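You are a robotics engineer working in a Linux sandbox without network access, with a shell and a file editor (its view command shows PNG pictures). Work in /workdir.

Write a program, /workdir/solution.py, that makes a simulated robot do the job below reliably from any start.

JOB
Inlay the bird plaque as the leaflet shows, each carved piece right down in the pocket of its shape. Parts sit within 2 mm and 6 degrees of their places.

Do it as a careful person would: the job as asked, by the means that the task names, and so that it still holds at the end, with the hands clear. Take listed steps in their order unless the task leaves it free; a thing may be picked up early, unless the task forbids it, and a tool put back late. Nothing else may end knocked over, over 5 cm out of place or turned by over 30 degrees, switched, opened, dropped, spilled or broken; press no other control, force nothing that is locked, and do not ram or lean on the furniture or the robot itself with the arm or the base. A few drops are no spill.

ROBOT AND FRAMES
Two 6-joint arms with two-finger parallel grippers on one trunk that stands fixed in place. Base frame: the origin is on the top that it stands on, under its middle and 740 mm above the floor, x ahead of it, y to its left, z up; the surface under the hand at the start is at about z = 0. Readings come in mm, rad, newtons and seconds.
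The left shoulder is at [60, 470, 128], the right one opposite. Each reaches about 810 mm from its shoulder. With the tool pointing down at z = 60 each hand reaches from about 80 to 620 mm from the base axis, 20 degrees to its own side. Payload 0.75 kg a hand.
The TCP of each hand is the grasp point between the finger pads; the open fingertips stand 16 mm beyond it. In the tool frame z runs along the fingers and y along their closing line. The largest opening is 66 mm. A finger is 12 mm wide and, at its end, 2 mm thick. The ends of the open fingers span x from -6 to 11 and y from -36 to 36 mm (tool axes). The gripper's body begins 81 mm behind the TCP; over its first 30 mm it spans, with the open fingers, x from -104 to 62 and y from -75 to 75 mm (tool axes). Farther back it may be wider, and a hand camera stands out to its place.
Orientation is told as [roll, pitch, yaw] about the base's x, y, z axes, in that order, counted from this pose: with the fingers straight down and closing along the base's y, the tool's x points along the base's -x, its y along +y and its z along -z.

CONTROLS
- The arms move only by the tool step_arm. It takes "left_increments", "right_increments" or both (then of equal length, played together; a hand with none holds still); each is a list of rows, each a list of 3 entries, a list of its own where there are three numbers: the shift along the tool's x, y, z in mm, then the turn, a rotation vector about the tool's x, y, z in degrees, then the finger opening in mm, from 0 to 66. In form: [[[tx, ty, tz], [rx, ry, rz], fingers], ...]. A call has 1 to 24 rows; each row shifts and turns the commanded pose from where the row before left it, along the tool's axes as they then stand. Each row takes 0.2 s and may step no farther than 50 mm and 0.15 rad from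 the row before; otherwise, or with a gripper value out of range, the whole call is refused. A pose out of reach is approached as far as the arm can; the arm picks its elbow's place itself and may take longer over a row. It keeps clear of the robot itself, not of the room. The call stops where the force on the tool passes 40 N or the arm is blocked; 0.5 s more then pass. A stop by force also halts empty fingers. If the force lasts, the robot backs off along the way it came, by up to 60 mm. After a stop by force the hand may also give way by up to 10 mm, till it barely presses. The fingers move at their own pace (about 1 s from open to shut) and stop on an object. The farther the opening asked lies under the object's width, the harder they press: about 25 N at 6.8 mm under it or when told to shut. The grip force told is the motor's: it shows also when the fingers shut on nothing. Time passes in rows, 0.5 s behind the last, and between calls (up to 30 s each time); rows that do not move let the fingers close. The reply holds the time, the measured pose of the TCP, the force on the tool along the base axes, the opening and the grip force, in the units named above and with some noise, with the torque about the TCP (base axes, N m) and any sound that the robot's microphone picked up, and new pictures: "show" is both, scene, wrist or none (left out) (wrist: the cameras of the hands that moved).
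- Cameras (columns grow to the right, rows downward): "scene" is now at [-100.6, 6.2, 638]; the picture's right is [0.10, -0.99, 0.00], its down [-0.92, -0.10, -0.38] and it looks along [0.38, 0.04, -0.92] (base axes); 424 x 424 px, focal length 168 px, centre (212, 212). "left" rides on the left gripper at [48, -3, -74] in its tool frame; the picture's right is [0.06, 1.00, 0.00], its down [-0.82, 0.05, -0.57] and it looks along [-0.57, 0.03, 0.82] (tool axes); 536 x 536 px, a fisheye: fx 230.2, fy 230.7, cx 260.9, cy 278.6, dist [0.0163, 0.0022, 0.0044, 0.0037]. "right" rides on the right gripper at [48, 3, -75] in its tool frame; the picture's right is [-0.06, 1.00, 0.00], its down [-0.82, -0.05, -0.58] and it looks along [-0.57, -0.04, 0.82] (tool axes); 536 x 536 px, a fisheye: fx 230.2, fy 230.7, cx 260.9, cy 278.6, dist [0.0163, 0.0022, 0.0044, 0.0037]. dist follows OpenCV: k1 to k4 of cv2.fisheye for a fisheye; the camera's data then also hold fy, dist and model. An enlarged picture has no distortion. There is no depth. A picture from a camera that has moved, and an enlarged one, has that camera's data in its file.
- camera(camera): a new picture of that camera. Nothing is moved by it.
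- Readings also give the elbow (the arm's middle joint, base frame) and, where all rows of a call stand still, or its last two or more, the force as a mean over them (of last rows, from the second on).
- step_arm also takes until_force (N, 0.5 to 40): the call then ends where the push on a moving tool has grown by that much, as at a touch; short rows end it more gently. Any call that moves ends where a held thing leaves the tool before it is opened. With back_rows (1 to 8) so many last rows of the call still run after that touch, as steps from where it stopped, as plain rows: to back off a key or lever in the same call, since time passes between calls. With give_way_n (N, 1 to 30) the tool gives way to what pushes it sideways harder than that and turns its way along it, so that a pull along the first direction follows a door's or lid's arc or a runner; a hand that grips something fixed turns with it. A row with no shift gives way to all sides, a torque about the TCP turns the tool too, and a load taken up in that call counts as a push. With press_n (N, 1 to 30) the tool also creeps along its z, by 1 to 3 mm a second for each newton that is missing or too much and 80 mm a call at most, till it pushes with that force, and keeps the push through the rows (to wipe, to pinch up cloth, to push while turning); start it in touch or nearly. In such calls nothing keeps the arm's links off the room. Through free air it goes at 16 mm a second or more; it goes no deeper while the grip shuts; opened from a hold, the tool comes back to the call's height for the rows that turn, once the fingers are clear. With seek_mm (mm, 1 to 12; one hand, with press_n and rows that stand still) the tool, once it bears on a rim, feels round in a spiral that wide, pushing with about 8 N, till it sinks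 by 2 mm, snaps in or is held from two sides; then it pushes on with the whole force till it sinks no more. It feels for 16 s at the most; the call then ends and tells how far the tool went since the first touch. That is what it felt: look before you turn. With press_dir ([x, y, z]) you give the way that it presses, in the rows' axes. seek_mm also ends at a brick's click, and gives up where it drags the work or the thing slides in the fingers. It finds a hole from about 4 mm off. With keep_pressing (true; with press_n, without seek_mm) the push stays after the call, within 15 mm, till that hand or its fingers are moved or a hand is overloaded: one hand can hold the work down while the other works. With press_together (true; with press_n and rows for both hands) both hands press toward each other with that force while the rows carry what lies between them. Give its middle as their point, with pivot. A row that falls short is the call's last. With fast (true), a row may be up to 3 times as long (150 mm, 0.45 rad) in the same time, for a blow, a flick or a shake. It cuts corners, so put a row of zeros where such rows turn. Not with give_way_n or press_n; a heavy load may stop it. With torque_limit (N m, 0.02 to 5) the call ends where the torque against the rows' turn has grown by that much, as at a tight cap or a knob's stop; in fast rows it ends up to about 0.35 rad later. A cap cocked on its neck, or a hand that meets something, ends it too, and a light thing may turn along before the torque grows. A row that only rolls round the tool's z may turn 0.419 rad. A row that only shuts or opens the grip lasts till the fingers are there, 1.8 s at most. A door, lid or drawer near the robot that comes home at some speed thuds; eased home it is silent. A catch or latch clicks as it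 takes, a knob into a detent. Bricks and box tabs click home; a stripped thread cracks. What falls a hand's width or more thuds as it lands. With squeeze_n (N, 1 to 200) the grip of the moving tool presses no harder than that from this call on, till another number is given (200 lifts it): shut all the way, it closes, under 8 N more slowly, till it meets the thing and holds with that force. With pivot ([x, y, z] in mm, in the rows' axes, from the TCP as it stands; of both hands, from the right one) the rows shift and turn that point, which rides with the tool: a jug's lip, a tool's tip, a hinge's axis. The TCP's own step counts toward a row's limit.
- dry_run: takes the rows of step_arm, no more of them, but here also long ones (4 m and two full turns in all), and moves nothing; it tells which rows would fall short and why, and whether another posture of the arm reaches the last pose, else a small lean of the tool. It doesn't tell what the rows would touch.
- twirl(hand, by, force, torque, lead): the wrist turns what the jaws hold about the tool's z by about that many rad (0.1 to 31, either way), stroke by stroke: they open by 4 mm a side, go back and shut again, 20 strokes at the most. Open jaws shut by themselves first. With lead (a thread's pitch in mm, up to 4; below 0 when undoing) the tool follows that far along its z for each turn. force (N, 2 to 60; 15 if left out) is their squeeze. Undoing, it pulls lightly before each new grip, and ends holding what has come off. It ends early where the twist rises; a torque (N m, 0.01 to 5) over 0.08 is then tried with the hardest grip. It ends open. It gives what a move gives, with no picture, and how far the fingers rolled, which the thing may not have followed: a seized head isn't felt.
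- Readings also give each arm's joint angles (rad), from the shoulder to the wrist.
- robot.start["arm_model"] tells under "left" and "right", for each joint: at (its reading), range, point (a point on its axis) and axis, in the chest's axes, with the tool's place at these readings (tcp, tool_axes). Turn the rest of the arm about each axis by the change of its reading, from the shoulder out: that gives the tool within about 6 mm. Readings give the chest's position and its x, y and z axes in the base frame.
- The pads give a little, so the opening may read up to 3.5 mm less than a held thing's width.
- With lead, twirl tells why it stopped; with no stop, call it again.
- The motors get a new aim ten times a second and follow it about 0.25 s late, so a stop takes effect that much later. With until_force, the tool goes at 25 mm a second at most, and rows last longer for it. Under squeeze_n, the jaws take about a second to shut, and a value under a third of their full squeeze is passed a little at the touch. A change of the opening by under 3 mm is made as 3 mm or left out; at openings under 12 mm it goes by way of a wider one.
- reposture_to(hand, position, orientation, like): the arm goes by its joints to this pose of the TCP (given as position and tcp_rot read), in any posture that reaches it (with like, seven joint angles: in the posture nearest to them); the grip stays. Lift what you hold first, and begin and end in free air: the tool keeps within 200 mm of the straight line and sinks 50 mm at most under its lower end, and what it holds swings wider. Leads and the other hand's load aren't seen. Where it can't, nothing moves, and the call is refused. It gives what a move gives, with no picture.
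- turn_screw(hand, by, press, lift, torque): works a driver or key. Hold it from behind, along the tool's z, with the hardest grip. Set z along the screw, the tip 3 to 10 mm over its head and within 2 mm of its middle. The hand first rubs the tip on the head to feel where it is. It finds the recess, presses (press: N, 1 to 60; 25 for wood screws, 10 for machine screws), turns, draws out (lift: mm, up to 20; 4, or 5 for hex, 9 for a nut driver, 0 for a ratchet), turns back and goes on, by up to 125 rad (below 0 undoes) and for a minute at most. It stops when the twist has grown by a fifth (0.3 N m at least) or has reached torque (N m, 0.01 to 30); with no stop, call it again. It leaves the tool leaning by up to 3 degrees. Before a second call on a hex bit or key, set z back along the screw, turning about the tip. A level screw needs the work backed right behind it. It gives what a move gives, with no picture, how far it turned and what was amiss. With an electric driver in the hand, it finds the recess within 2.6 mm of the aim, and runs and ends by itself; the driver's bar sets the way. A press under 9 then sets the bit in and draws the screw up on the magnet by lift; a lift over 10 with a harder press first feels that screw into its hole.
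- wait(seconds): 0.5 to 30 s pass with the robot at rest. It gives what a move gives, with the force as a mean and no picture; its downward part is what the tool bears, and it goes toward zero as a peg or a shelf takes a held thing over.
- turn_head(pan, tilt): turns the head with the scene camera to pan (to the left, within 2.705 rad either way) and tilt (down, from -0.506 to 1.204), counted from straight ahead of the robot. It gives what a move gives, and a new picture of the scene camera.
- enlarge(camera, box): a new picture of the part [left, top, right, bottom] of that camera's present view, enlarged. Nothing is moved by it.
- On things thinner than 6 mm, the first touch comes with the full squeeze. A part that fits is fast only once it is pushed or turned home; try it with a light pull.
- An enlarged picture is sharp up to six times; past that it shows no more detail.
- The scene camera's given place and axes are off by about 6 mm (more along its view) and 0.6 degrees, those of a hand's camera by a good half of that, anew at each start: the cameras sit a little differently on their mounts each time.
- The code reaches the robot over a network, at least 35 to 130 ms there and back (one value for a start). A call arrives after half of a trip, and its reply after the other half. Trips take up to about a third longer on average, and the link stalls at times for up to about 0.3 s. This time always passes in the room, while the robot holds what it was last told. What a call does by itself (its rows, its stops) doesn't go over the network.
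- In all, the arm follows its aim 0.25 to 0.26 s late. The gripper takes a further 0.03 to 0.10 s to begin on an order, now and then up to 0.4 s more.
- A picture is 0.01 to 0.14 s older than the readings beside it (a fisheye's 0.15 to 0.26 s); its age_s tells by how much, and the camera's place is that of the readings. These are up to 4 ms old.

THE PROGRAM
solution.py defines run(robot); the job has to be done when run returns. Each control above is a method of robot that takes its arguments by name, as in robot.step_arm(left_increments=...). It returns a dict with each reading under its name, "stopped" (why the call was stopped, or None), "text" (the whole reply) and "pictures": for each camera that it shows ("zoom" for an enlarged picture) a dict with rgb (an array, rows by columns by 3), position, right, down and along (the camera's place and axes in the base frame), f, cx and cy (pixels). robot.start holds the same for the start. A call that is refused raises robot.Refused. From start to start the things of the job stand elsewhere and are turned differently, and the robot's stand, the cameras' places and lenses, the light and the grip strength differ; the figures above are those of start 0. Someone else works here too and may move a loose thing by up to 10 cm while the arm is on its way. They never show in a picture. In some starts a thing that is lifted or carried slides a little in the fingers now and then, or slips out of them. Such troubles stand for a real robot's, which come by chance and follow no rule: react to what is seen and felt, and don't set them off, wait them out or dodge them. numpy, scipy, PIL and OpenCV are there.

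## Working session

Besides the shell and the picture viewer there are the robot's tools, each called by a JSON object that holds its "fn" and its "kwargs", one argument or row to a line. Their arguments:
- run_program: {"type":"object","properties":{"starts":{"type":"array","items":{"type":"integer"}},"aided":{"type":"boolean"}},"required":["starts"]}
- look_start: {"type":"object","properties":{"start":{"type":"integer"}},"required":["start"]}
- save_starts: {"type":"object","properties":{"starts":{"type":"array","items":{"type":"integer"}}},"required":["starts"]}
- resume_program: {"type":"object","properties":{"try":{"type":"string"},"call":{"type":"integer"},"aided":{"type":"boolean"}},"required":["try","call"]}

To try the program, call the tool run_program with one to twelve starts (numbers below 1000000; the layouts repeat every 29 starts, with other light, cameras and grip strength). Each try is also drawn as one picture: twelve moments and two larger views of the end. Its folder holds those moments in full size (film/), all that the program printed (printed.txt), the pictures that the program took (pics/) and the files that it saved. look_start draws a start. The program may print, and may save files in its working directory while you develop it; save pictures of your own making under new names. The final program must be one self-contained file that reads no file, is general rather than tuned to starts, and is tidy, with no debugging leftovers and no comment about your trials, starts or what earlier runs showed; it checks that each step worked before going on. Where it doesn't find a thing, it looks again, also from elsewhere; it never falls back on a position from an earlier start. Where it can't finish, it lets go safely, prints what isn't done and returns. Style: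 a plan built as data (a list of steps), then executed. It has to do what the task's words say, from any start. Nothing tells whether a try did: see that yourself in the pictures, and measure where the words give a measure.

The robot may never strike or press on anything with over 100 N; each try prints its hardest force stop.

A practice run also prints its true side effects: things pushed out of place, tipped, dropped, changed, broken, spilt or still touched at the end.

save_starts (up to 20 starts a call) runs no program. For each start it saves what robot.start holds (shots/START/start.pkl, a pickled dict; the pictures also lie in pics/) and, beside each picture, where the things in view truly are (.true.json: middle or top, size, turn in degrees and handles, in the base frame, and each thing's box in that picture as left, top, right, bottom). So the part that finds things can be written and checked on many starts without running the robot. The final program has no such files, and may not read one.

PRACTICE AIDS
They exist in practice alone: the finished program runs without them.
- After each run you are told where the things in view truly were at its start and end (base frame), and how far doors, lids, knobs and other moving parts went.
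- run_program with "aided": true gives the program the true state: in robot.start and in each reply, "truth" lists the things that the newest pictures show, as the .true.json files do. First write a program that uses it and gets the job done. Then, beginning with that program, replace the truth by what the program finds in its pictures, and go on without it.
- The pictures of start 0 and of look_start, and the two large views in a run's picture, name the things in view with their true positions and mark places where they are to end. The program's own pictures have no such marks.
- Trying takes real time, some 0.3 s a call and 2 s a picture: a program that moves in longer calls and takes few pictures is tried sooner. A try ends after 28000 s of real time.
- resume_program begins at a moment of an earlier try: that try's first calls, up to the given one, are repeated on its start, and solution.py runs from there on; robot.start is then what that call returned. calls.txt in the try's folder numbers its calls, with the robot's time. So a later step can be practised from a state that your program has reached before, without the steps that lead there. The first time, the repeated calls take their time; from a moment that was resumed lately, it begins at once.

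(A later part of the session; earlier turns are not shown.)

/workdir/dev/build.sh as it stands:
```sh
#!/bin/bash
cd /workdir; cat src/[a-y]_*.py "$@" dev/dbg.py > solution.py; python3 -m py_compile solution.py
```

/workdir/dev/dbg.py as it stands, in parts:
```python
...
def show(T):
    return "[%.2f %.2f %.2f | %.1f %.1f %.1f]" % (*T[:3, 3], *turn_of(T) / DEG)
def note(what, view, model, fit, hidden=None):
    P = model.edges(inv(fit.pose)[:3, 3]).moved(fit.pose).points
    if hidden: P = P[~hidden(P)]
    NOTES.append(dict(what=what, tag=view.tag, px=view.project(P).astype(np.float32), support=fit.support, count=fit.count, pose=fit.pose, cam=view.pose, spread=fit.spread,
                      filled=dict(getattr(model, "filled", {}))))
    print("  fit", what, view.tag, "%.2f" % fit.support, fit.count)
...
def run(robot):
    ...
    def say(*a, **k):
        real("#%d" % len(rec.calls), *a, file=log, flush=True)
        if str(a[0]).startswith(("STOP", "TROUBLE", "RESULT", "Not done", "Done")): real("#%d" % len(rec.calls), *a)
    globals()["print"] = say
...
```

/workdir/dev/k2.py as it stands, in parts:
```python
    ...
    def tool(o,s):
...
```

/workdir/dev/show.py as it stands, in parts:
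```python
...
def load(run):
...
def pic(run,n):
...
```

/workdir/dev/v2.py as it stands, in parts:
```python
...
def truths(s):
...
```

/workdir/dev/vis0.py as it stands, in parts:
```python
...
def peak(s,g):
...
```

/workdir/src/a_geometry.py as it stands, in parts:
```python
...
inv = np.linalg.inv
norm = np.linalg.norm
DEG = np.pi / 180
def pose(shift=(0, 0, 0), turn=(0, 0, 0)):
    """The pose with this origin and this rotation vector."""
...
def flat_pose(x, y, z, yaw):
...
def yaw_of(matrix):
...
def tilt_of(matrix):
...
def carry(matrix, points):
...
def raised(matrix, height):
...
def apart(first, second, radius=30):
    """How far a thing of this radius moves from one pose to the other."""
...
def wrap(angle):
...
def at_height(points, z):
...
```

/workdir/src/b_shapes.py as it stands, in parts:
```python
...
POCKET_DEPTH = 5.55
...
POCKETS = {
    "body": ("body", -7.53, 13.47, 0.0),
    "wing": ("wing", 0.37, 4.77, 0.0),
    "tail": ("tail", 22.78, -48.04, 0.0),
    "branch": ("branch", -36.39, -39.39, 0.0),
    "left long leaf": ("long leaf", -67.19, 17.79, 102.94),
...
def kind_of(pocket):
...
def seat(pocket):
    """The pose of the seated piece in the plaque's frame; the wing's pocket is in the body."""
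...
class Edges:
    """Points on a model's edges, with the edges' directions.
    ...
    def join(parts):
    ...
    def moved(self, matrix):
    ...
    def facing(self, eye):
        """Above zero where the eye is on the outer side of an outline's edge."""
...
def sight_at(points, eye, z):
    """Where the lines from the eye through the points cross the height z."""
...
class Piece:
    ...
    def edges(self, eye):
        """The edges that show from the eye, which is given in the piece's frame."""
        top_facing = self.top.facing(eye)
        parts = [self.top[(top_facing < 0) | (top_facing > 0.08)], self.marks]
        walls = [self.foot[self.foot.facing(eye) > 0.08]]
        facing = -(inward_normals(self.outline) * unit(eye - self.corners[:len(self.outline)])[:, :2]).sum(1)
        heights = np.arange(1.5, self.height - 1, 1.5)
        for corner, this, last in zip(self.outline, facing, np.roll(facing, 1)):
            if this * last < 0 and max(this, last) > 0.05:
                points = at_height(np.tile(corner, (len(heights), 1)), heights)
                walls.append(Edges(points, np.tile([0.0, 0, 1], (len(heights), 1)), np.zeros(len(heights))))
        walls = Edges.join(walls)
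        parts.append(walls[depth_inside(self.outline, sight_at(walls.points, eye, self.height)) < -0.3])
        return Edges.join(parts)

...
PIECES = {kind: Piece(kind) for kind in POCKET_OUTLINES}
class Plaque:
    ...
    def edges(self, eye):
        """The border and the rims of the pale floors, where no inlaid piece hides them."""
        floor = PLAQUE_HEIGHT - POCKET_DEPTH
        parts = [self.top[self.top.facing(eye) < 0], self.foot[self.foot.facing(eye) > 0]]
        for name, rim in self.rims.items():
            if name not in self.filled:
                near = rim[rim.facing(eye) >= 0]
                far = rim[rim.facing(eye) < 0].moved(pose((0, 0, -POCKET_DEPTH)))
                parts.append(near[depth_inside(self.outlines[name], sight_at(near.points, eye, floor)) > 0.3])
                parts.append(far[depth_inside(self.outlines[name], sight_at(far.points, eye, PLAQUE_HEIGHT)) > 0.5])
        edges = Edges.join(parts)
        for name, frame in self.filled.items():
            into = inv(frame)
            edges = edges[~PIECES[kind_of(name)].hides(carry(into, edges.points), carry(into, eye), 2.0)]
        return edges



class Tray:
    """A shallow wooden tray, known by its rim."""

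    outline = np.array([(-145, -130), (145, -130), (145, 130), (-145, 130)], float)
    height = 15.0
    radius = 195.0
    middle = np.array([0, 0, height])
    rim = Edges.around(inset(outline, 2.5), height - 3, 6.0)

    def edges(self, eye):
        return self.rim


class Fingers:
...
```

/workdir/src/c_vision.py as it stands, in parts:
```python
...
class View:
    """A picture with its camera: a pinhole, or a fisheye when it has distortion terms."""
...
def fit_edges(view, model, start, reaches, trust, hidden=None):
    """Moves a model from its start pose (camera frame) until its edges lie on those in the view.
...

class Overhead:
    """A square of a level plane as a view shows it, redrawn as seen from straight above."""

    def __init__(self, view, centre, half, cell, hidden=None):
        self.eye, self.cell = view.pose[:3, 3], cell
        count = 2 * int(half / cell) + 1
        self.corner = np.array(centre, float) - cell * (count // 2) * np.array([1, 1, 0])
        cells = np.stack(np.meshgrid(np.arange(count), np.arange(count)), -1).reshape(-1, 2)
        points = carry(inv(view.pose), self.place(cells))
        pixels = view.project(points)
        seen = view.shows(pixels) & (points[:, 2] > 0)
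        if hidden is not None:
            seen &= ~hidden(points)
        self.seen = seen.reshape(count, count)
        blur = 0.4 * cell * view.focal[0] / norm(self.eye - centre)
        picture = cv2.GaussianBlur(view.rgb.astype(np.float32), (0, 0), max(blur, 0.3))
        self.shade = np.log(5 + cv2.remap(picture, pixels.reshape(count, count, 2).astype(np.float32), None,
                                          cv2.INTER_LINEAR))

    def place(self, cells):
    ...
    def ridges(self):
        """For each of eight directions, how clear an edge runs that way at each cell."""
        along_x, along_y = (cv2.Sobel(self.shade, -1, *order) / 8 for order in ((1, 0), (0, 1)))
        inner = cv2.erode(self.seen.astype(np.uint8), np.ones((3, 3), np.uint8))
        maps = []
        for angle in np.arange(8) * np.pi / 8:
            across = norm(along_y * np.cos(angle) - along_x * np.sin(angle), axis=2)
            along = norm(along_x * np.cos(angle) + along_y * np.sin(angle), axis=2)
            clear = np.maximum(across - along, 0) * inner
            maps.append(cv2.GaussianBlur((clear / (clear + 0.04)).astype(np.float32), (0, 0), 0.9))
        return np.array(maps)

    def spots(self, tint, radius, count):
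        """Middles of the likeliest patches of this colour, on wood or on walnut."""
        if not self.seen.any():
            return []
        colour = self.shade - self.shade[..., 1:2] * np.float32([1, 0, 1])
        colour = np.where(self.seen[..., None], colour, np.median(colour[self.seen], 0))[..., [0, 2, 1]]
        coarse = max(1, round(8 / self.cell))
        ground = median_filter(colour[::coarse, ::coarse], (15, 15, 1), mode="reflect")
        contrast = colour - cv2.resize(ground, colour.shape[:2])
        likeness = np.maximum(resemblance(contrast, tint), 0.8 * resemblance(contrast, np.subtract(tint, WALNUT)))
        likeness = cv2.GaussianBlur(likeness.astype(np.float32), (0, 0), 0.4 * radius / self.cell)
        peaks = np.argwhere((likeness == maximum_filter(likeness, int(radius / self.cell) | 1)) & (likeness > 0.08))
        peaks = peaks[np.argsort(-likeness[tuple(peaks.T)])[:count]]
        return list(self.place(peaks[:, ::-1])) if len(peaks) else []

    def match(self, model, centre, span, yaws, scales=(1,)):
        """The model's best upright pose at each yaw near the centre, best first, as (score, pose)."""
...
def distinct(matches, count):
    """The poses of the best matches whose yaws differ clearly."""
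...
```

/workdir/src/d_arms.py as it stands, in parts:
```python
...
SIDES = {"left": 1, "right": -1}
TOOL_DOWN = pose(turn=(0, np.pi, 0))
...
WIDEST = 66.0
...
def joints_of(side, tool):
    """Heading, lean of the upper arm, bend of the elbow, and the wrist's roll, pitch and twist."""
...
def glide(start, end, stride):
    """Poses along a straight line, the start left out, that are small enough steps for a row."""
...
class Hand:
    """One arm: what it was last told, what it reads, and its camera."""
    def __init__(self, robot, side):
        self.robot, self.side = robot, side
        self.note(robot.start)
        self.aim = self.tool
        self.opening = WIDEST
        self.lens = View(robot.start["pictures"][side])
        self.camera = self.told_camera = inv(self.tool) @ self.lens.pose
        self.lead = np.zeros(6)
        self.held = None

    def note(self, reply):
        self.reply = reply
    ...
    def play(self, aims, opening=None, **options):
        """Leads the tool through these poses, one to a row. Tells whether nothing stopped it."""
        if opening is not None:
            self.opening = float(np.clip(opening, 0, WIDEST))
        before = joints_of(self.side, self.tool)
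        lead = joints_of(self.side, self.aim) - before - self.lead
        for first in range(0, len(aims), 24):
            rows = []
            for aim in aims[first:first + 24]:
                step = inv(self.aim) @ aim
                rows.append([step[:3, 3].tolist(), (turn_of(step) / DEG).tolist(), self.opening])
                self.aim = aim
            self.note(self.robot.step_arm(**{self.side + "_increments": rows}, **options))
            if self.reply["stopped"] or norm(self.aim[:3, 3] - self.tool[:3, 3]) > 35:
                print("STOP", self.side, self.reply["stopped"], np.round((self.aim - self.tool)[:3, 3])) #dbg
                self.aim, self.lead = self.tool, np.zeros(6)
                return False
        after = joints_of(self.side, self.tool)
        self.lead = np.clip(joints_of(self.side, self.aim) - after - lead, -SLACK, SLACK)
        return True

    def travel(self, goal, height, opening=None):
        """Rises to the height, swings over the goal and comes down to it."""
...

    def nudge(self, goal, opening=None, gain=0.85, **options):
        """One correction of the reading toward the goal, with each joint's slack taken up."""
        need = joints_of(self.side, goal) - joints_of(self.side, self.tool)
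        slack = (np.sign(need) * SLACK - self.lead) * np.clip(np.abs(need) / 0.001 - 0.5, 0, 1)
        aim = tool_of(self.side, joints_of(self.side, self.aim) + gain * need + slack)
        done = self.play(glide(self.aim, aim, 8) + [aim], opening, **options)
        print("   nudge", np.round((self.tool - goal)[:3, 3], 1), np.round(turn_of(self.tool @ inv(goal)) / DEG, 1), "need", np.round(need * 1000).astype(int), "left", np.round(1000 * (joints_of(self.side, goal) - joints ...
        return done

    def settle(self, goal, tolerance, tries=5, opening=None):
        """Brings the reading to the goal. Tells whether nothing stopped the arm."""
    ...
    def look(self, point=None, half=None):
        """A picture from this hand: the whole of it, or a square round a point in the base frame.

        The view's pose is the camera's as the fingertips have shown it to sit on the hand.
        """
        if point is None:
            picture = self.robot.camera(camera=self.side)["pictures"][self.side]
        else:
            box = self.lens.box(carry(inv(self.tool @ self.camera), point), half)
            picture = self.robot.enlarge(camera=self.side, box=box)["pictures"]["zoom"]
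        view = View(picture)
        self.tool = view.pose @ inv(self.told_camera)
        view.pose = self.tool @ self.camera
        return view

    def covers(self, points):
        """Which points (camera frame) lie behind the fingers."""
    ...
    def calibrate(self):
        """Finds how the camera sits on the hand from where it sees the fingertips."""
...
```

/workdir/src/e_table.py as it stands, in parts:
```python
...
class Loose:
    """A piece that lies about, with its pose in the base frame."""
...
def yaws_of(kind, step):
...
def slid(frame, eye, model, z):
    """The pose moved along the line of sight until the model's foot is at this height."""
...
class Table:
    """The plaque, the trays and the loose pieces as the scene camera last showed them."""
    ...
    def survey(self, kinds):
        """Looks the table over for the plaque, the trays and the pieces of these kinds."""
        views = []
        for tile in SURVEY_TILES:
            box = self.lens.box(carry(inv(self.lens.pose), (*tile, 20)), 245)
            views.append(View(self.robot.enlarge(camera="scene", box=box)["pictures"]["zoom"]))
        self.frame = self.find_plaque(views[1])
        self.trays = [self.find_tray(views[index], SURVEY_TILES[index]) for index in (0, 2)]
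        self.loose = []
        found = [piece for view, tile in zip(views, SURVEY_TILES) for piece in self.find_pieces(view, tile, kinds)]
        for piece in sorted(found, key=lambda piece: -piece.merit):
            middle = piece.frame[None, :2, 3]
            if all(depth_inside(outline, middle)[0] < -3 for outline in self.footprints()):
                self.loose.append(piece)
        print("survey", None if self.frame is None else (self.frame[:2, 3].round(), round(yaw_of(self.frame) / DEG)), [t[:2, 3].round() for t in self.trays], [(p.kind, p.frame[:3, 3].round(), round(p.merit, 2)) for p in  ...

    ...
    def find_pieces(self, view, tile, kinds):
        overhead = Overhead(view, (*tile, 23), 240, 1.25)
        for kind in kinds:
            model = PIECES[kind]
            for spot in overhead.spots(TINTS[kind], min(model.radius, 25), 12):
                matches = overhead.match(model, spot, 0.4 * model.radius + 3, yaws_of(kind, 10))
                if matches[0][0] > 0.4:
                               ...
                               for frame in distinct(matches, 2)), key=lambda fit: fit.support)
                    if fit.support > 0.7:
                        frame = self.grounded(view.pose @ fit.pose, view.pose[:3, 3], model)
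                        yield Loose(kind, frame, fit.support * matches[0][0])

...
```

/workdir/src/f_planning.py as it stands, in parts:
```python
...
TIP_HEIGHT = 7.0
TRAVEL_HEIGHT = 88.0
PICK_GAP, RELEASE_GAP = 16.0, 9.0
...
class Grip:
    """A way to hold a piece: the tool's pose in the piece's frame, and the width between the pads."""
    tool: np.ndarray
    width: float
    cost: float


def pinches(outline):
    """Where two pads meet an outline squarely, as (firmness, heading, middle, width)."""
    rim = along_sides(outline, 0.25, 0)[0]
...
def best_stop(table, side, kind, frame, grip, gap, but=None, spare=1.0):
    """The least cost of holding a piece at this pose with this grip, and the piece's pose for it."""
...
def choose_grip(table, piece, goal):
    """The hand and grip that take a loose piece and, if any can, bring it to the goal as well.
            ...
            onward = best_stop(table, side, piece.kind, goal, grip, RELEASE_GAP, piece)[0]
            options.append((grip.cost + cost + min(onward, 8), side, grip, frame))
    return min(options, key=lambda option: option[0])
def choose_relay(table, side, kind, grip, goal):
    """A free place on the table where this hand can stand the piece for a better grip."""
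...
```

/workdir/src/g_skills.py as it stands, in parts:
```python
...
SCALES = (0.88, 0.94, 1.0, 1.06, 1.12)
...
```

View /workdir/pics/m.png

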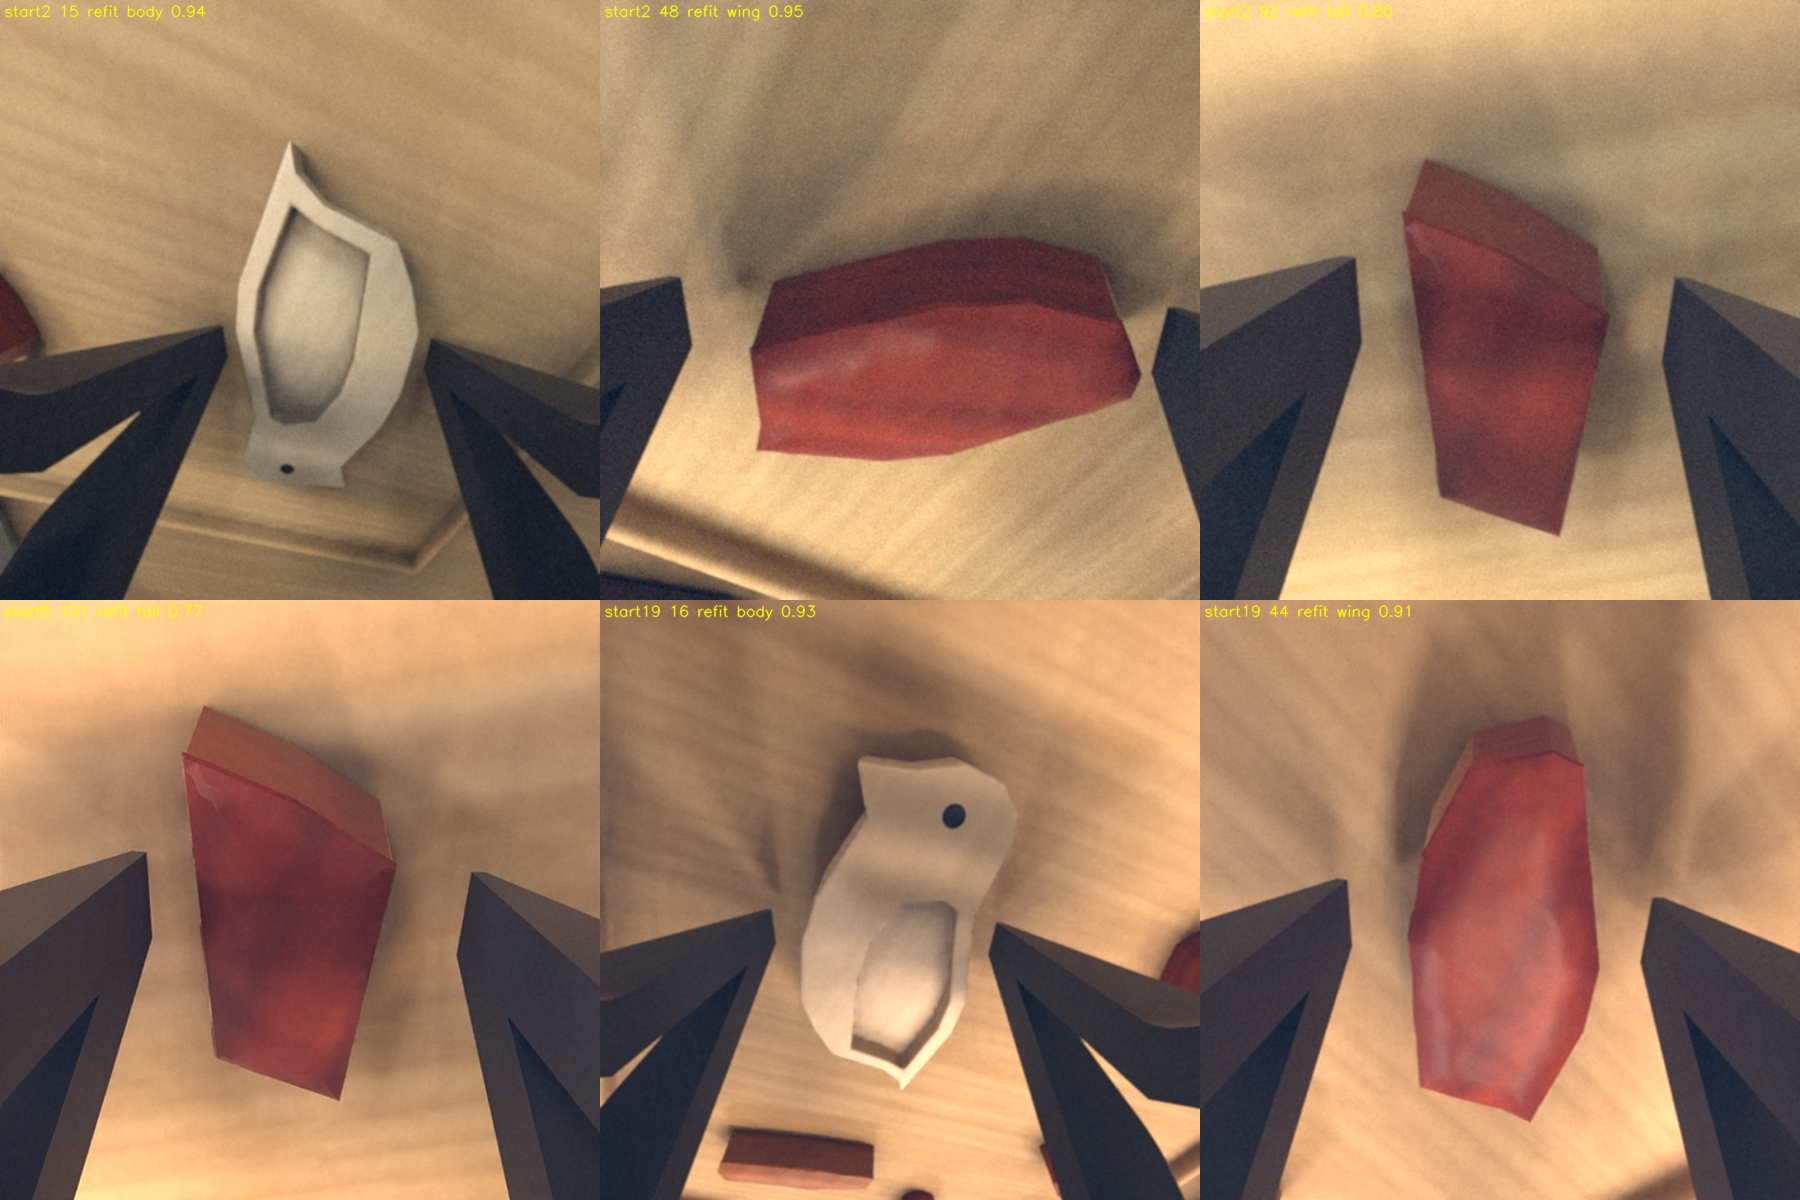

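```bash
cd /workdir; python3 - <<'EOF'
import re
def sub(f,a,b):
    s=open(f).read(); assert s.count(a)==1,(f,a,s.count(a)); open(f,'w').write(s.replace(a,b))
B='src/b_shapes.py'; Cc='src/c_vision.py'; D='src/d_arms.py'; E='src/e_table.py'; F='src/f_planning.py'
sub(B,"""        parts = [self.top[(top_facing < 0) | (top_facing > 0.08)], self.marks]
        walls = [self.foot[self.foot.facing(eye) > 0.08]]""","""        parts = [self.top[(top_facing < 0.015) | (top_facing > 0.07)], self.marks]
        walls = [self.foot[self.foot.facing(eye) > 0.012]]""")
sub(B,"sight_at(walls.points, eye, self.height)) < -0.3])","sight_at(walls.points, eye, self.height)) < -0.15])")
sub(B,'''        """The border and the rims of the pale floors, where no inlaid piece hides them."""''','''        """The border, the rims of the pale floors and the tops of inlaid pieces, as far as they show."""''')
sub(B,"""        edges = Edges.join(parts)
        for name, frame in self.filled.items():
            into = inv(frame)
            edges = edges[~PIECES[kind_of(name)].hides(carry(into, edges.points), carry(into, eye), 2.0)]
        return edges

""","""        edges = Edges.join(parts)
        parts = [edges[~self.hides(edges.points, eye)]]
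        for name, frame in self.filled.items():
            top = PIECES[kind_of(name)].top[::2].moved(frame)
            top = top[(top.facing(eye) < 0) | (top.facing(eye) > 0.2)]
            parts.append(top[~self.hides(top.points, eye, but=name)])
        return Edges.join(parts)

    def hides(self, points, eye, but=None):
        \"\"\"Which points lie behind inlaid pieces.\"\"\"
        hidden = np.zeros(len(points), bool)
        for name, frame in self.filled.items():
            if name != but:
                into = inv(frame)
                hidden |= PIECES[kind_of(name)].hides(carry(into, points), carry(into, eye), 1.5)
        return hidden

    def place_of(self, pocket):
        \"\"\"Where a piece belongs; the wing goes by where the body has come to lie.\"\"\"
        return self.filled["body"] @ inv(seat("body")) @ seat("wing") if pocket == "wing" else seat(pocket)
""")
sub(Cc,"""        along_x, along_y = (cv2.Sobel(self.shade, -1, *order) / 8 for order in ((1, 0), (0, 1)))
        inner = cv2.erode(self.seen.astype(np.uint8), np.ones((3, 3), np.uint8))
""","""        weighted = self.colour * np.float32(CHROMA)
        along_x, along_y = (cv2.Sobel(weighted, -1, *order) / 8 for order in ((1, 0), (0, 1)))
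        inner = cv2.erode(self.seen.astype(np.uint8), np.ones((3, 3), np.uint8)) > 0
""")
sub(Cc,"""            clear = np.maximum(across - along, 0) * inner
            maps.append(cv2.GaussianBlur((clear / (clear + 0.04)).astype(np.float32), (0, 0), 0.9))
""","""            clear = np.maximum(across - along, 0)
            clear = clear / (clear + 0.04)
            clear[~inner] = clear[inner].mean() if inner.any() else 0
            maps.append(cv2.GaussianBlur(clear.astype(np.float32), (0, 0), 0.9))
""")
sub(Cc,"""        self.shade = np.log(5 + cv2.remap(picture, pixels.reshape(count, count, 2).astype(np.float32), None,
                                          cv2.INTER_LINEAR))
""","""        picture = cv2.remap(picture, pixels.reshape(count, count, 2).astype(np.float32), None, cv2.INTER_LINEAR)
        red, green, blue = np.log(5 + picture).transpose(2, 0, 1)
        self.colour = np.dstack([red - green, blue - green, green])
""")
sub(Cc,"""        colour = self.shade - self.shade[..., 1:2] * np.float32([1, 0, 1])
        colour = np.where(self.seen[..., None], colour, np.median(colour[self.seen], 0))[..., [0, 2, 1]]
""","""        colour = np.where(self.seen[..., None], self.colour, np.median(self.colour[self.seen], 0))
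""")
sub(Cc,"class Overhead:","CHROMA = (2.5, 1.5, 1.0)\n\n\nclass Overhead:")
sub(D,"""        view = View(picture)
        self.tool = view.pose @ inv(self.told_camera)
        view.pose""","""        view = View(picture)
        view.pose""")
EOF
cat > dev/k4.py <<'EOF'
# offline: rough searches on recorded pictures, for several chroma weights
from lib import *
import lib
from show import load,pic
from v2 import truths
cases=[]
for run in ('013_start2','013_start5','013_start19'):
    C,N,P=load(run)
    for i,n in enumerate(N):
        k=int(n['tag'].split('_')[0])
        if n['what'].startswith('search'): cases.append((run,k,n))
for ch in ((1,1,1.7),(2.5,1.5,1),(3,2,.6),(4,2.5,.5)):
    lib.CHROMA=ch; out=[]
    for run,k,n in cases:
        v=View(pic(run,k)); v.pose=n['cam']; kind=n['what'][7:]; m=PIECES[kind]
        top=carry(v.pose@n['pose'],(0,0,m.height)); top=sight_at(top[None],v.pose[:3,3],6.3+m.height)[0]
        ms=Overhead(v,top,m.radius+45,.8).match(m,top,30,yaws_of(kind,7.5),SCALES)
        fs=[(fit_edges(v,m,inv(v.pose)@f,(3,1.5,.8,.5),(5,.06)).support,[s for s,g in ms if g is f][0]) for f in distinct(ms,2)]
        out.append(kind[0]+' '+'/'.join('%d,%d'%(100*b,100*a) for a,b in fs))
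    print(ch,' | '.join(out))
EOF
cd dev; python3 k4.py
```

```text
(1, 1, 1.7) b 75,91 | w 73,95/55,57 | t 73,89/58,64 | b 63,93 | w 76,100/57,61 | t 71,96/56,58 | b 73,93 | w 74,97 | t 72,95/56,54 | b 57,90/52,39
(2.5, 1.5, 1) b 68,91 | w 79,95 | t 79,89/60,57 | b 58,93 | w 78,100 | t 74,96/58,50 | b 66,93 | w 80,97 | t 77,95/59,54 | b 66,90/50,52
(3, 2, 0.6) b 61,91 | w 80,95 | t 81,89/62,57 | b 53,93 | w 79,100 | t 76,96/59,50 | b 59,93 | w 81,97 | t 79,95/60,54 | b 68,90/51,41
(4, 2.5, 0.5) b 59,91 | w 83,95 | t 84,89/65,57 | b 53,93 | w 82,100/62,52 | t 78,96/62,50 | b 58,93 | w 84,97 | t 81,95/63,54 | b 72,90/55,41
```

```bash
cd /workdir; python3 - <<'EOF'
def sub(f,a,b):
    s=open(f).read(); assert s.count(a)==1,(f,a,s.count(a)); open(f,'w').write(s.replace(a,b))
Cc='src/c_vision.py'; E='src/e_table.py'
sub(Cc,'''        """Middles of the likeliest patches of this colour, on wood or on walnut."""''','''        """The likeliest patches of this colour, on wood or on walnut, as (likeness, middle)."""''')
sub(Cc,"""        return list(self.place(peaks[:, ::-1])) if len(peaks) else []""","""        return [(likeness[tuple(peak)], self.place(peak[::-1])[0]) for peak in peaks]""")
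sub(E,"for spot in overhead.spots(","for likeness, spot in overhead.spots(")
sub(E,"yield Loose(kind, frame, fit.support * matches[0][0])","print('   cand', kind, frame[:3, 3].round(), '%.2f %.2f %.2f' % (fit.support, matches[0][0], likeness)) #dbg\n                        yield Loose(kind, frame, fit.support * matches[0][0])")
EOF
cat > dev/k5.py <<'EOF'
from v2 import *
import lib
from show import load,pic
R={k:([],[]) for k in PIECES}
def views(run):
    if run.startswith('011'): return [o['pictures']['zoom'] for t,o in pickle.load(open(f'/workdir/runs/{run}/log.pkl','rb')) if t=='scene']
    C=load(run)[0]; return [pic(run,i+1) for i,c in enumerate(C) if c[1].get('camera')=='scene'][:3]
for run in sys.argv[1:]:
    s=int(run.split('start')[1]); TR=truths(s%29); V=views(run)
    class Rb:
        start=pickle.load(open(f'/workdir/shots/{s%29}/start.pkl','rb')); it=iter(V)
        def enlarge(self,**k): return {'pictures':{'zoom':next(self.it)}}
    cands=[]
    lib.print=lambda *a: cands.append(a) if a[0]=='   cand' else None
    T=Table(Rb()); t0=time.time(); T.survey(list(PIECES))
    for _,k,p,txt in cands:
        d=min([norm(c[:2]-p[:2]) for n,c,y in TR if n==k]+[99]); R[k][int(d>25)].append([*map(float,txt.split()),s,p[2]])
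    miss=[n for n,c,y in TR if n in PIECES and not any(p.kind==n and norm(p.frame[:2,3]-c[:2])<25 for p in T.loose)]
    print(run,'%.1fs'%(time.time()-t0),len(T.loose),'missing',miss)
for k,(a,b) in R.items():
    a=np.array(a); print(k,'true n',len(a),'min',a[:,:3].min(0),'min prod %.2f'%(a[:,0]*a[:,1]*a[:,2]**.5).min(), 'false',len(b),[(x[:3],x[3],int(x[4])) for x in sorted(b,key=lambda x:-x[0]*x[1]*x[2]**.5)[:3]])
EOF
cd dev; python3 k5.py $(ls ../runs | grep -E '^01[13]')
```

```text
011_start10 4.6s 21 missing []
011_start13 4.7s 18 missing []
011_start16 4.3s 15 missing []
011_start19 4.1s 19 missing []
011_start2 4.2s 14 missing []
011_start22 4.4s 19 missing []
011_start5 4.5s 20 missing []
011_start8 4.4s 14 missing []
013_start19 4.4s 20 missing []
013_start2 4.5s 15 missing []
013_start5 4.4s 19 missing []
body true n 19 min [0.87 0.45 0.49] min prod 0.31 false 0 []
wing true n 18 min [0.98 0.62 0.72] min prod 0.54 false 9 [([0.78, 0.47, 0.28], 5, 6), ([0.74, 0.48, 0.28], 19, 6), ([0.73, 0.49, 0.27], 19, 6)]
tail true n 20 min [0.96 0.56 0.69] min prod 0.46 false 24 [([0.75, 0.63, 0.81], 22, 6), ([0.75, 0.63, 0.81], 5, 6), ([0.73, 0.63, 0.81], 5, 6)]
branch true n 11 min [1.   0.68 0.41] min prod 0.45 false 55 [([0.84, 0.61, 0.17], 22, 24), ([0.81, 0.44, 0.33], 8, 24), ([0.88, 0.41, 0.31], 5, 24)]
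long leaf true n 46 min [0.96 0.44 0.44] min prod 0.29 false 0 []
short leaf true n 44 min [0.91 0.62 0.56] min prod 0.46 false 12 [([0.72, 0.51, 0.14], 5, 6), ([0.72, 0.55, 0.09], 10, 24), ([0.74, 0.53, 0.09], 5, 24)]
berry true n 32 min [0.91 0.49 0.79] min prod 0.44 false 7 [([0.8, 0.54, 0.93], 5, 6), ([0.82, 0.52, 0.94], 5, 6), ([0.8, 0.5, 0.95], 19, 6)]
```

```bash
cd /workdir; python3 - <<'EOF'
def sub(f,a,b):
    s=open(f).read(); assert s.count(a)==1,(f,a,s.count(a)); open(f,'w').write(s.replace(a,b))
Cc='src/c_vision.py'; E='src/e_table.py'; F='src/f_planning.py'; D='src/d_arms.py'
sub(Cc,"(likeness > 0.08)","(likeness > 0.2)")
sub(E,"if fit.support > 0.7:","if fit.support > 0.76:")
sub(E,"fit.support * matches[0][0])","fit.support ** 2 * matches[0][0] * likeness ** 0.5)")
sub(E,"round(p.merit, 2)) for","round(float(p.merit), 2)) for")
sub(F,"TRAVEL_HEIGHT = 88.0","TRAVEL_HEIGHT = 100.0")
sub(F,"""    cost: float


def pinches""","""    cost: float
    failures: int = 0


def pinches""")
sub(F,"options.append((grip.cost + cost + min(onward, 8), side, grip, frame))","options.append((grip.cost + 2 * grip.failures + cost + min(onward, 8), side, grip, frame))")
sub(D,"""            if self.reply["stopped"] or norm(self.aim[:3, 3] - self.tool[:3, 3]) > 35:
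                print("STOP", self.side, self.reply["stopped"], np.round((self.aim - self.tool)[:3, 3])) #dbg
                self.aim, self.lead = self.tool, np.zeros(6)
                return False
""","""            if self.reply["stopped"]:
                print("STOP", self.side, self.reply["stopped"], np.round((self.aim - self.tool)[:3, 3])) #dbg
                self.aim, self.lead = self.tool, np.zeros(6)
                return False
            if norm(self.aim[:3, 3] - self.tool[:3, 3]) > 35:
                print("STOP lag", self.side, np.round((self.aim - self.tool)[:3, 3])) #dbg
                return False
""")
sub(D,"""    def nudge(self""","""    def shift(self, height, opening=None):
        \"\"\"Moves straight up by this much, or down.\"\"\"
        goal = raised(self.aim, height)
        return self.play(glide(self.aim, goal, 10) + [goal], opening)

    def park(self):
        \"\"\"Goes up and aside, out of the scene camera's view and the other hand's way.\"\"\"
        sign = SIDES[self.side]
        self.shift(max(0, 70 - self.tool[2, 3]))
        for _ in range(2):
            if self.travel(flat_pose(340, 330 * sign, 270, -0.4 * sign) @ TOOL_DOWN, 130, WIDEST):
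                break
            self.aim = self.tool

    def nudge(self""")
EOF
cat > src/g_skills.py <<'EOF'
# ----------------------------------------------------------------------------- what a hand does
# A hand's readings are off by an amount that changes only slowly with its posture. So a thing is
# taken to be where the hand's camera sees it from the pose that is read, and the hand is steered
# by its readings to that place.

SCALES = (0.88, 0.94, 1.0, 1.06, 1.12)
# Where to aim beside the pocket's apparent place, try by try, along and across the fingers' pads.
FEELERS = ((0, 0), (0, 0), (0.7, 0), (-0.7, 0), (0, 0.6), (0, -0.6), (1.3, 0), (-1.3, 0))


class Trouble(Exception):
    """A step did not work out."""


def require(condition, problem):
    if not condition:
        raise Trouble(problem)


@dataclass
class Held:
    """A piece between the fingers: its pose in the tool's frame, and where and how it was taken."""
    kind: str
    frame: np.ndarray
    origin: np.ndarray
    planned: Grip

    @property
    def grip(self):
        return Grip(inv(self.frame), self.planned.width, 0.0)


def holds(hand):
    return hand.held is not None and hand.width > hand.held.planned.width - 5


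def keep_turn(kind, frame, like):
    """A round piece's pose turned about its axis to agree with another one."""
    return frame @ pose(turn=(0, 0, yaw_of(inv(frame) @ like))) if kind == "berry" else frame


def search_piece(hand, kind, guess):
    """Finds a piece that stands within some centimetres of the guess, at any yaw."""
    model = PIECES[kind]
    top = carry(guess, (0, 0, model.height))
    view = hand.look(top, model.radius + 32)
    overhead = Overhead(view, top, model.radius + 45, 0.8, hand.covers)
    matches = overhead.match(model, top, 30, yaws_of(kind, 7.5), SCALES)
    fit = max((fit_edges(view, model, inv(view.pose) @ frame, (3, 1.5, 0.8, 0.5), (5, 0.06), hand.covers)
               for frame in distinct(matches, 3)), key=lambda fit: fit.support)
    note("search " + kind, view, model, fit, hand.covers) #dbg
    require(fit.support > 0.65, f"the {kind} is not where it was")
    return keep_turn(kind, view.pose @ fit.pose, guess)


def refit_piece(hand, kind, guess, hidden, tilt=0.06):
    """Looks closely at a piece that is within some millimetres and degrees of the guess.

    Gives its pose and the share of its edges that the picture bears out.
    """
    model = PIECES[kind]
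    view = hand.look(carry(guess, model.middle), model.radius + 9)
    trust = (3, 3, 3, tilt, tilt, 0.15)
    best = fit_edges(view, model, inv(view.pose) @ guess, (2.5, 1.2, 0.7, 0.5), trust, hidden)
    for shift, turn in [((0, 0, 0), 0.2), ((0, 0, 0), -0.2), ((4, 0, 0), 0), ((-4, 0, 0), 0), ((0, 4, 0), 0),
                        ((0, -4, 0), 0), ((0, 0, 4), 0), ((0, 0, -4), 0)]:
        if best.support > 0.8:
            break
        start = inv(view.pose) @ guess @ pose(shift, (0, 0, turn))
        fit = fit_edges(view, model, start, (5, 2.5, 1.2, 0.7, 0.5), trust, hidden)
        best = fit if fit.support > best.support + 0.03 else best
    note("refit " + kind, view, model, best, hidden, hand) #dbg
    return keep_turn(kind, view.pose @ best.pose, guess), best.support


def check_held(hand):
    """Measures anew how the piece sits between the fingers."""
    held = hand.held
    require(holds(hand), f"the {held.kind} is not between the fingers")
    frame, support = refit_piece(hand, held.kind, hand.tool @ held.frame, hand.covers, 0.15)
    require(support > 0.5, f"the {held.kind} does not show between the fingers")
    print("  held", held.kind, round(support, 2), "moved", show(inv(held.frame) @ inv(hand.tool) @ frame), "width", hand.width, round(held.planned.width, 1)) #dbg
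    held.frame = inv(hand.tool) @ frame


def sight_plaque(hand, plaque, guess, rough=False):
    """Where the plaque appears to this hand. A rough guess may be off by centimetres."""
    view = hand.look()

    def hidden(points):
        covered = hand.covers(points)
        if hand.held:
            into = inv(hand.held.frame) @ hand.camera
            covered |= PIECES[hand.held.kind].hides(carry(into, points), into[:3, 3], 1.5)
        return covered

    fit = fit_edges(view, plaque, inv(view.pose) @ guess, (10, 6, 3, 1.5, 1) if rough else (3, 1.5, 1), (10, 0.08),
                    hidden)
    if fit.support < 0.75:
        top = carry(guess, plaque.middle)
        yaws = yaw_of(guess) + np.arange(-12, 13, 3) * DEG
        for _, frame in Overhead(view, top, 200, 2, hidden).match(plaque, top, 40, yaws, SCALES)[:3]:
            other = fit_edges(view, plaque, inv(view.pose) @ frame, (10, 6, 3, 1.5, 1), (10, 0.08), hidden)
            fit = other if other.support > fit.support + 0.03 else fit
    note("plaque", view, plaque, fit, hidden, hand) #dbg
    require(fit.support > 0.5 and fit.count > 50, "the plaque is not where it was")
    return view.pose @ fit.pose


def pick(hand, table, piece, grip, frame):
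    """Takes a loose piece with this grip; frame is the piece's pose that the grip refers to.

    Where the piece proves to be turned otherwise than thought, it notes that and takes nothing.
    """
    kind = piece.kind
    require(hand.travel(raised(frame @ grip.tool, 42), TRAVEL_HEIGHT, WIDEST), "the hand was stopped on its way")
    seen = search_piece(hand, kind, frame)
    turn = wrap(yaw_of(seen) - yaw_of(frame))
    print("  seen", kind, show(inv(frame) @ seen)) #dbg
    if abs(turn) > 15 * DEG:
        piece.frame = frame @ pose(turn=(0, 0, turn))
        return
    stopped = f"the hand was stopped at the {kind}"
    require(hand.settle(seen @ raised(grip.tool, 17), 2.0, opening=grip.width + PICK_GAP), stopped)
    seen, support = refit_piece(hand, kind, seen, hand.covers)
    require(support > 0.6, f"the {kind} is not where it was")
    print("  over grip", show(inv(seen @ raised(grip.tool, 17)) @ hand.tool)) #dbg
    require(hand.settle(seen @ raised(grip.tool, 10), 2.0, 3) and hand.settle(seen @ grip.tool, 1.2), stopped)
    print("  at grip", show(inv(seen @ grip.tool) @ hand.tool)) #dbg
    hand.play([hand.aim] * 2, 0)
    table.loose.remove(piece)
    between_pads = inv(hand.tool) @ seen
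    between_pads[1, 3] = inv(grip.tool)[1, 3]
    hand.held = Held(kind, between_pads, frame, grip)
    require(hand.shift(24), f"the {kind} could not be lifted")
    check_held(hand)


def let_go(hand):
    """Opens the fingers a little, draws them up clear of the piece and opens them wide."""
    hand.play([hand.aim] * 2, hand.width + RELEASE_GAP)
    hand.held = None
    clear = raised(hand.tool, 20)
    hand.nudge(raised(hand.tool, 8))
    hand.settle(clear, 3.0, 3)
    hand.play([hand.aim], WIDEST)


def set_down(hand, table, frame):
    """Stands the held piece at this pose. The arm is soft enough to be aimed a little too low."""
    kind = hand.held.kind
    goal = frame @ inv(hand.held.frame)
    require(hand.travel(raised(goal, 35), TRAVEL_HEIGHT) and hand.settle(raised(goal, 12), 2.0, 4),
            f"the hand was stopped with the {kind}")
    for height in np.arange(9, -10, -3):
        hand.nudge(raised(goal, max(height, hand.tool[2, 3] - goal[2, 3] - 4)))
    print("  set down", show(inv(goal) @ hand.tool)) #dbg
    let_go(hand)
    table.loose.append(Loose(kind, frame))


def insert(hand, table, frame):
    """Lowers the held piece into the pocket at this pose. Gives where the plaque then appears."""
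    held = hand.held
    place = inv(table.frame) @ frame
    stopped = f"the hand was stopped with the {held.kind}"
    goal = frame @ inv(held.frame)
    require(hand.travel(raised(goal, max(30, TRAVEL_HEIGHT - 10 - goal[2, 3])), TRAVEL_HEIGHT), stopped)
    check_held(hand)
    seen = sight_plaque(hand, table.plaque, table.frame, rough=True)
    print("  plaque seen", show(inv(table.frame @ place) @ seen @ place)) #dbg
    require(hand.settle(seen @ place @ raised(inv(held.frame), 24), 2.0, 2), stopped)
    for feeler in FEELERS:
        require(hand.settle(seen @ place @ raised(inv(held.frame), 12), 1.5, 3), stopped)
        check_held(hand)
        aside = pose((held.frame[:3, :3].T @ (*feeler, 0)) * (1, 1, 0))
        seen, inside = lower(hand, table.plaque, seen, place @ aside)
        if inside:
            return seen
    held.planned.failures += 1
    raise Trouble(f"the {held.kind} does not go into its pocket")


def lower(hand, plaque, seen, place):
    """One try at the pocket, in short steps, each made only when the piece is in line.

    Gives where the plaque appears, and whether the piece went in.
    """
    model = PIECES[hand.held.kind]
    foot = at_height(model.outline, 0)
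    lowest, idle = np.inf, 0
    for step in range(24):
        require(holds(hand), f"the {model.kind} is not between the fingers")
        if step % 3 == 0:
            seen = sight_plaque(hand, plaque, seen)
        off = inv(seen @ place) @ hand.tool @ hand.held.frame
        height = off[2, 3]
        astray = norm((carry(off, foot) - foot)[:, :2], axis=1).max()
        print("  lower", step, show(off), "astray %.2f" % astray, idle) #dbg
        if height < lowest - 0.4:
            lowest, idle = height, 0
        if height < 0.5 or idle > 3:
            break
        if astray < 0.6 + 0.03 * step or height < POCKET_DEPTH - 2:
            aim, idle = max(height - 2, -0.7), idle + 1
        else:
            aim = max(POCKET_DEPTH + 1, height - 3)
        require(hand.nudge(seen @ place @ raised(inv(hand.held.frame), aim)),
                f"the hand was stopped with the {model.kind}")
    return seen, height < 2.5


def check_seated(hand, table, pocket, place, seen):
    """Looks at a piece in its pocket, and notes it as inlaid or else as loose."""
    model, plaque = PIECES[kind_of(pocket)], table.plaque
    seen = sight_plaque(hand, plaque, seen)
    into = inv(seen) @ hand.tool @ hand.camera

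    def hidden(points):
        on_plaque = carry(into, points)
        sunk = on_plaque[:, 2] < place[2, 3] + POCKET_DEPTH + 0.7
        return sunk | hand.covers(points) | plaque.hides(on_plaque, into[:3, 3])

    frame, support = refit_piece(hand, model.kind, seen @ place, hidden)
    frame = inv(seen) @ frame
    off = inv(place) @ frame
    print("RESULT", pocket, show(off), round(support, 2), "t", hand.reply["clock"]) #dbg
    require(support > 0.55, f"the {model.kind} does not show in its pocket")
    frame_down = slid(frame, into[:3, 3], model, place[2, 3])
    if abs(off[2, 3]) < 2 and tilt_of(off) < 5 * DEG and apart(frame_down, place, model.radius) < 2:
        plaque.filled[pocket] = frame_down
    else:
        table.loose.append(Loose(model.kind, table.frame @ flat_pose(*frame[:3, 3], yaw_of(frame))))
EOF
cat > src/h_job.py <<'EOF'

# ----------------------------------------------------------------------------- the job

class Job:
    """The two hands, what is known of the table, and the steps of the plan."""

    def __init__(self, robot):
        self.hands = {side: Hand(robot, side) for side in SIDES}
        self.table = Table(robot)

    def open_pockets(self):
        return [pocket for pocket in POCKETS if pocket not in self.table.plaque.filled]

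    def clear_hands(self, but=None):
        """Puts back what a hand still holds, and parks the hands."""
        for hand in self.hands.values():
            if hand is not but and not hand.parked:
                if holds(hand):
                    try:
                        set_down(hand, self.table, hand.held.origin)
                    except Trouble:
                        let_go(hand)
                hand.held = None
                hand.park()

    def look_over(self):
        self.clear_hands()
        self.table.survey({kind_of(pocket) for pocket in self.open_pockets()})

    def prepare(self):
        self.clear_hands()
        for hand in self.hands.values():
            hand.calibrate()
        self.look_over()
        return self.table.frame is not None

    def fetch(self, kind, goal):
        """Goes for a piece of this kind. Gives the hand that went."""
        pieces = [piece for piece in self.table.loose if piece.kind == kind]
        require(pieces, f"no {kind} is to be seen")
        surest = max(piece.merit for piece in pieces)
        (_, side, grip, frame), piece = min(((choose_grip(self.table, piece, goal), piece) for piece in pieces
                                             if piece.merit > 0.6 * surest), key=lambda option: option[0][0])
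        require(side, f"the {kind} is out of reach")
        print(" grip", side, round(_, 1), round((np.pi - tilt_of(grip.tool)) / DEG), "width", round(grip.width), "at", frame[:3, 3].round()) #dbg
        hand = self.hands[side]
        self.clear_hands(but=hand)
        pick(hand, self.table, piece, grip, frame)
        return hand

    def inlay(self, pocket):
        """Brings a piece into this pocket, or as near to that as one grip can."""
        table, kind = self.table, kind_of(pocket)
        require(table.frame is not None, "the plaque is not to be seen")
        require(pocket != "wing" or "body" in table.plaque.filled, "the body is not inlaid")
        goal = table.frame @ table.plaque.place_of(pocket)
        hand = self.fetch(kind, goal)
        if hand.held:
            cost, frame = best_stop(table, hand.side, kind, goal, hand.held.grip, RELEASE_GAP, spare=0.4)
            if cost < 12:
                seen = insert(hand, table, frame)
                let_go(hand)
                check_seated(hand, table, pocket, inv(table.frame) @ frame, seen)
            else:
                frame = choose_relay(table, hand.side, kind, hand.held.grip, goal)
                require(frame is not None, f"there is no place to stand the {kind}")
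                print(" relay", frame[:3, 3].round()) #dbg
                set_down(hand, table, frame)
        return pocket in table.plaque.filled


# Each step: what to do, to which pocket, and how often to try.
PLAN = [(Job.prepare, (), 3)] + [(Job.inlay, (pocket,), 8) for pocket in POCKETS]


def run(robot):
    job = Job(robot)
    for action, arguments, tries in PLAN:
        print("=====", *arguments) #dbg
        for _ in range(tries):
            try:
                if action(job, *arguments):
                    break
            except Trouble as trouble:
                print(f"Looking again: {trouble}.")
                job.look_over()
    job.clear_hands()
    missing = job.open_pockets()
    print("Not done: " + ", ".join(missing) if missing else "Done: every piece is inlaid.")
EOF
python3 - <<'EOF'
def sub(f,a,b):
    s=open(f).read(); assert s.count(a)==1,(f,a,s.count(a)); open(f,'w').write(s.replace(a,b))
D='/workdir/src/d_arms.py'
sub(D,"""        self.held = None
""","""        self.held = None
        self.parked = False
""")
sub(D,"""        before = joints_of(self.side, self.tool)
""","""        self.parked = False
        before = joints_of(self.side, self.tool)
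""")
sub(D,"""                break
            self.aim = self.tool
""","""                break
            self.aim = self.tool
        self.parked = True
""")
G='/workdir/dev/dbg.py'
sub(G,"def note(what, view, model, fit, hidden=None):","def note(what, view, model, fit, hidden=None, hand=None):")
sub(G,'''filled=dict(getattr(model, "filled", {}))))''','''filled=dict(getattr(model, "filled", {})),
                      hand=hand and dict(side=hand.side, camera=hand.camera, width=hand.width, held=hand.held and (hand.held.kind, hand.held.frame))))''')
sub(G,'''("STOP", "TROUBLE", "RESULT", "Not done", "Done")''','''("STOP", "Looking", "Not done", "Done")''')
EOF
dev/build.sh; cd dev; python3 p1.py $(seq 0 28) 2>&1 | tail -29 | cut -c1-150
```

```text
0 l0:0 l10:-0 l0:0 l10:-1 r20:1 r10:0 r0:-1 r30:2 r0:-1 r0:7>l0:-1 l10:-0 l20:0 2s
1 l0:1 l10:0 l0:1 l10:-1 r20:1 r10:1 r0:-1 r30:2 r0:-1 r0:7>l0:-1 l20:1 l10:-0 2s
2 l0:1 l10:0 l0:1 l10:-1 r20:2 r20:1 r0:-1 r30:3 r0:-0 r30:3 l20:1 NONE 1s
3 l0:1 l0:0 l10:1 l20:1 r0:-1 r20:2 r30:2 r0:-1 r20:1 r0:0 l0:-1 l20:1 2s
4 l10:1 l10:0 l10:1 l10:-1 r30:2 r10:0 r0:-1 r30:2 r0:-1 r0:7>l0:-1 l20:2 l20:1 2s
5 l10:1 l10:0 l0:1 l10:-1 r30:2 r10:1 r0:-0 r30:3 r0:-0 r0:7>l0:-1 l20:1 l0:-1 3s
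6 l0:0 l0:-0 l0:-0 l10:-1 r30:2 r10:0 r0:-1 r30:2 r0:-1 r0:7>l0:-1 l10:-0 l20:0 2s
7 l10:0 l10:-0 l0:-0 l10:-1 r0:7>l0:-1 r30:3 r0:-1 r0:7>l0:0 r0:-0 r20:2 l20:1 l20:0 2s
8 l10:-0 l10:0 l0:-0 l0:-1 r20:1 r0:-0 r20:1 r10:0 r10:-0 r0:7>l0:-0 l10:0 l20:0 2s
9 l10:0 l10:-0 l0:-0 l10:-1 r0:7>l0:-1 r0:7>l20:1 r0:-1 r0:7>l0:-0 r10:-0 r20:2 l20:1 l10:-0 2s
10 l0:0 l0:-0 l10:1 l10:0 r0:-1 r20:1 r10:1 r0:0 r20:0 r0:-1 l0:-1 l20:1 2s
11 l10:0 l0:-0 l0:-0 l0:-2 r30:2 r0:-0 r0:-1 r20:2 r0:-1 r0:7>l0:-1 l10:-0 l10:-0 2s
12 l10:0 l10:0 l0:0 l10:-1 r30:2 r10:1 r0:-1 r30:3 r0:-1 r0:7>l0:-1 l20:1 l10:-0 2s
13 l10:0 l10:0 l0:-0 l10:-1 r20:2 r0:-0 r10:1 r10:1 r0:-0 r0:7>l0:-1 l20:1 l0:-1 2s
14 l10:0 l10:-0 l0:0 l0:-1 r30:2 r20:1 r0:-1 r0:7>l0:-1 r0:-0 r20:2 l20:1 l20:0 2s
15 l0:0 l0:-0 l10:1 l0:-1 r10:0 r30:2 r0:0 r30:2 r20:1 r0:-1 l0:-1 l10:0 2s
16 l10:1 l10:0 l0:0 l0:-1 r30:2 r10:0 r0:-0 r30:2 r0:-1 r0:7>l0:-1 l20:1 l10:-0 2s
17 l10:0 l10:0 l0:-0 l10:-1 r10:1 r0:-1 r10:1 r0:-0 r0:-0 r0:7>l0:-1 l20:0 l10:-0 2s
18 l0:0 l10:-0 l0:0 l10:-1 r20:1 r10:-0 r0:-1 r30:2 r0:-1 r0:7>l0:-1 l10:0 l10:-0 2s
19 l0:0 l0:-0 l0:1 l10:-1 r20:1 r0:7>l0:-1 r0:7>l10:-0 r20:2 r30:3 r0:-1 l0:-1 l10:0 3s
20 l0:0 l10:-0 l0:0 l10:-1 r30:2 r10:1 r0:-1 r30:3 r0:-1 r0:7>l0:-1 l10:0 l10:-0 2s
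21 l10:0 l10:-0 l0:-0 l0:-1 r0:7>l0:-1 r0:-0 r0:-0 r30:2 r0:-1 r20:1 l10:-0 l20:0 2s
22 l10:-0 l10:-0 l0:-0 l0:-1 r10:1 r0:-1 r10:-0 r0:-0 r0:-1 r0:7>l10:-1 l10:-0 l10:-0 2s
23 l0:0 l0:-0 l0:-0 l0:-2 r20:1 r0:-0 r0:-1 r30:2 r0:-1 r0:7>l0:-1 l0:-0 l20:0 2s
24 l10:0 l10:0 l20:1 l10:7>r0:-1 r10:-0 r30:2 r10:1 r20:2 r20:1 r0:-1 l0:-1 l20:1 2s
25 l10:0 l10:0 l0:-0 l10:-1 r20:1 r0:-1 r10:0 r10:0 r0:-0 r0:7>l0:-1 l20:1 l10:-0 2s
26 l10:0 l10:0 l0:-0 l10:-1 r0:7>l0:-1 r0:-0 r0:-0 r30:2 r0:-1 r0:7>l0:-1 l20:1 l20:0 2s
27 l10:0 l10:-0 l0:-0 l10:-1 r0:7>l0:-1 r20:3 r10:-0 l30:3 r10:0 r0:7>l0:-1 l10:1 l20:0 2s
28 l10:0 l10:0 l0:-0 l10:-1 r30:3 r10:0 r0:-1 r30:2 r0:-1 r0:7>l0:-1 l20:1 l20:0 2s
```

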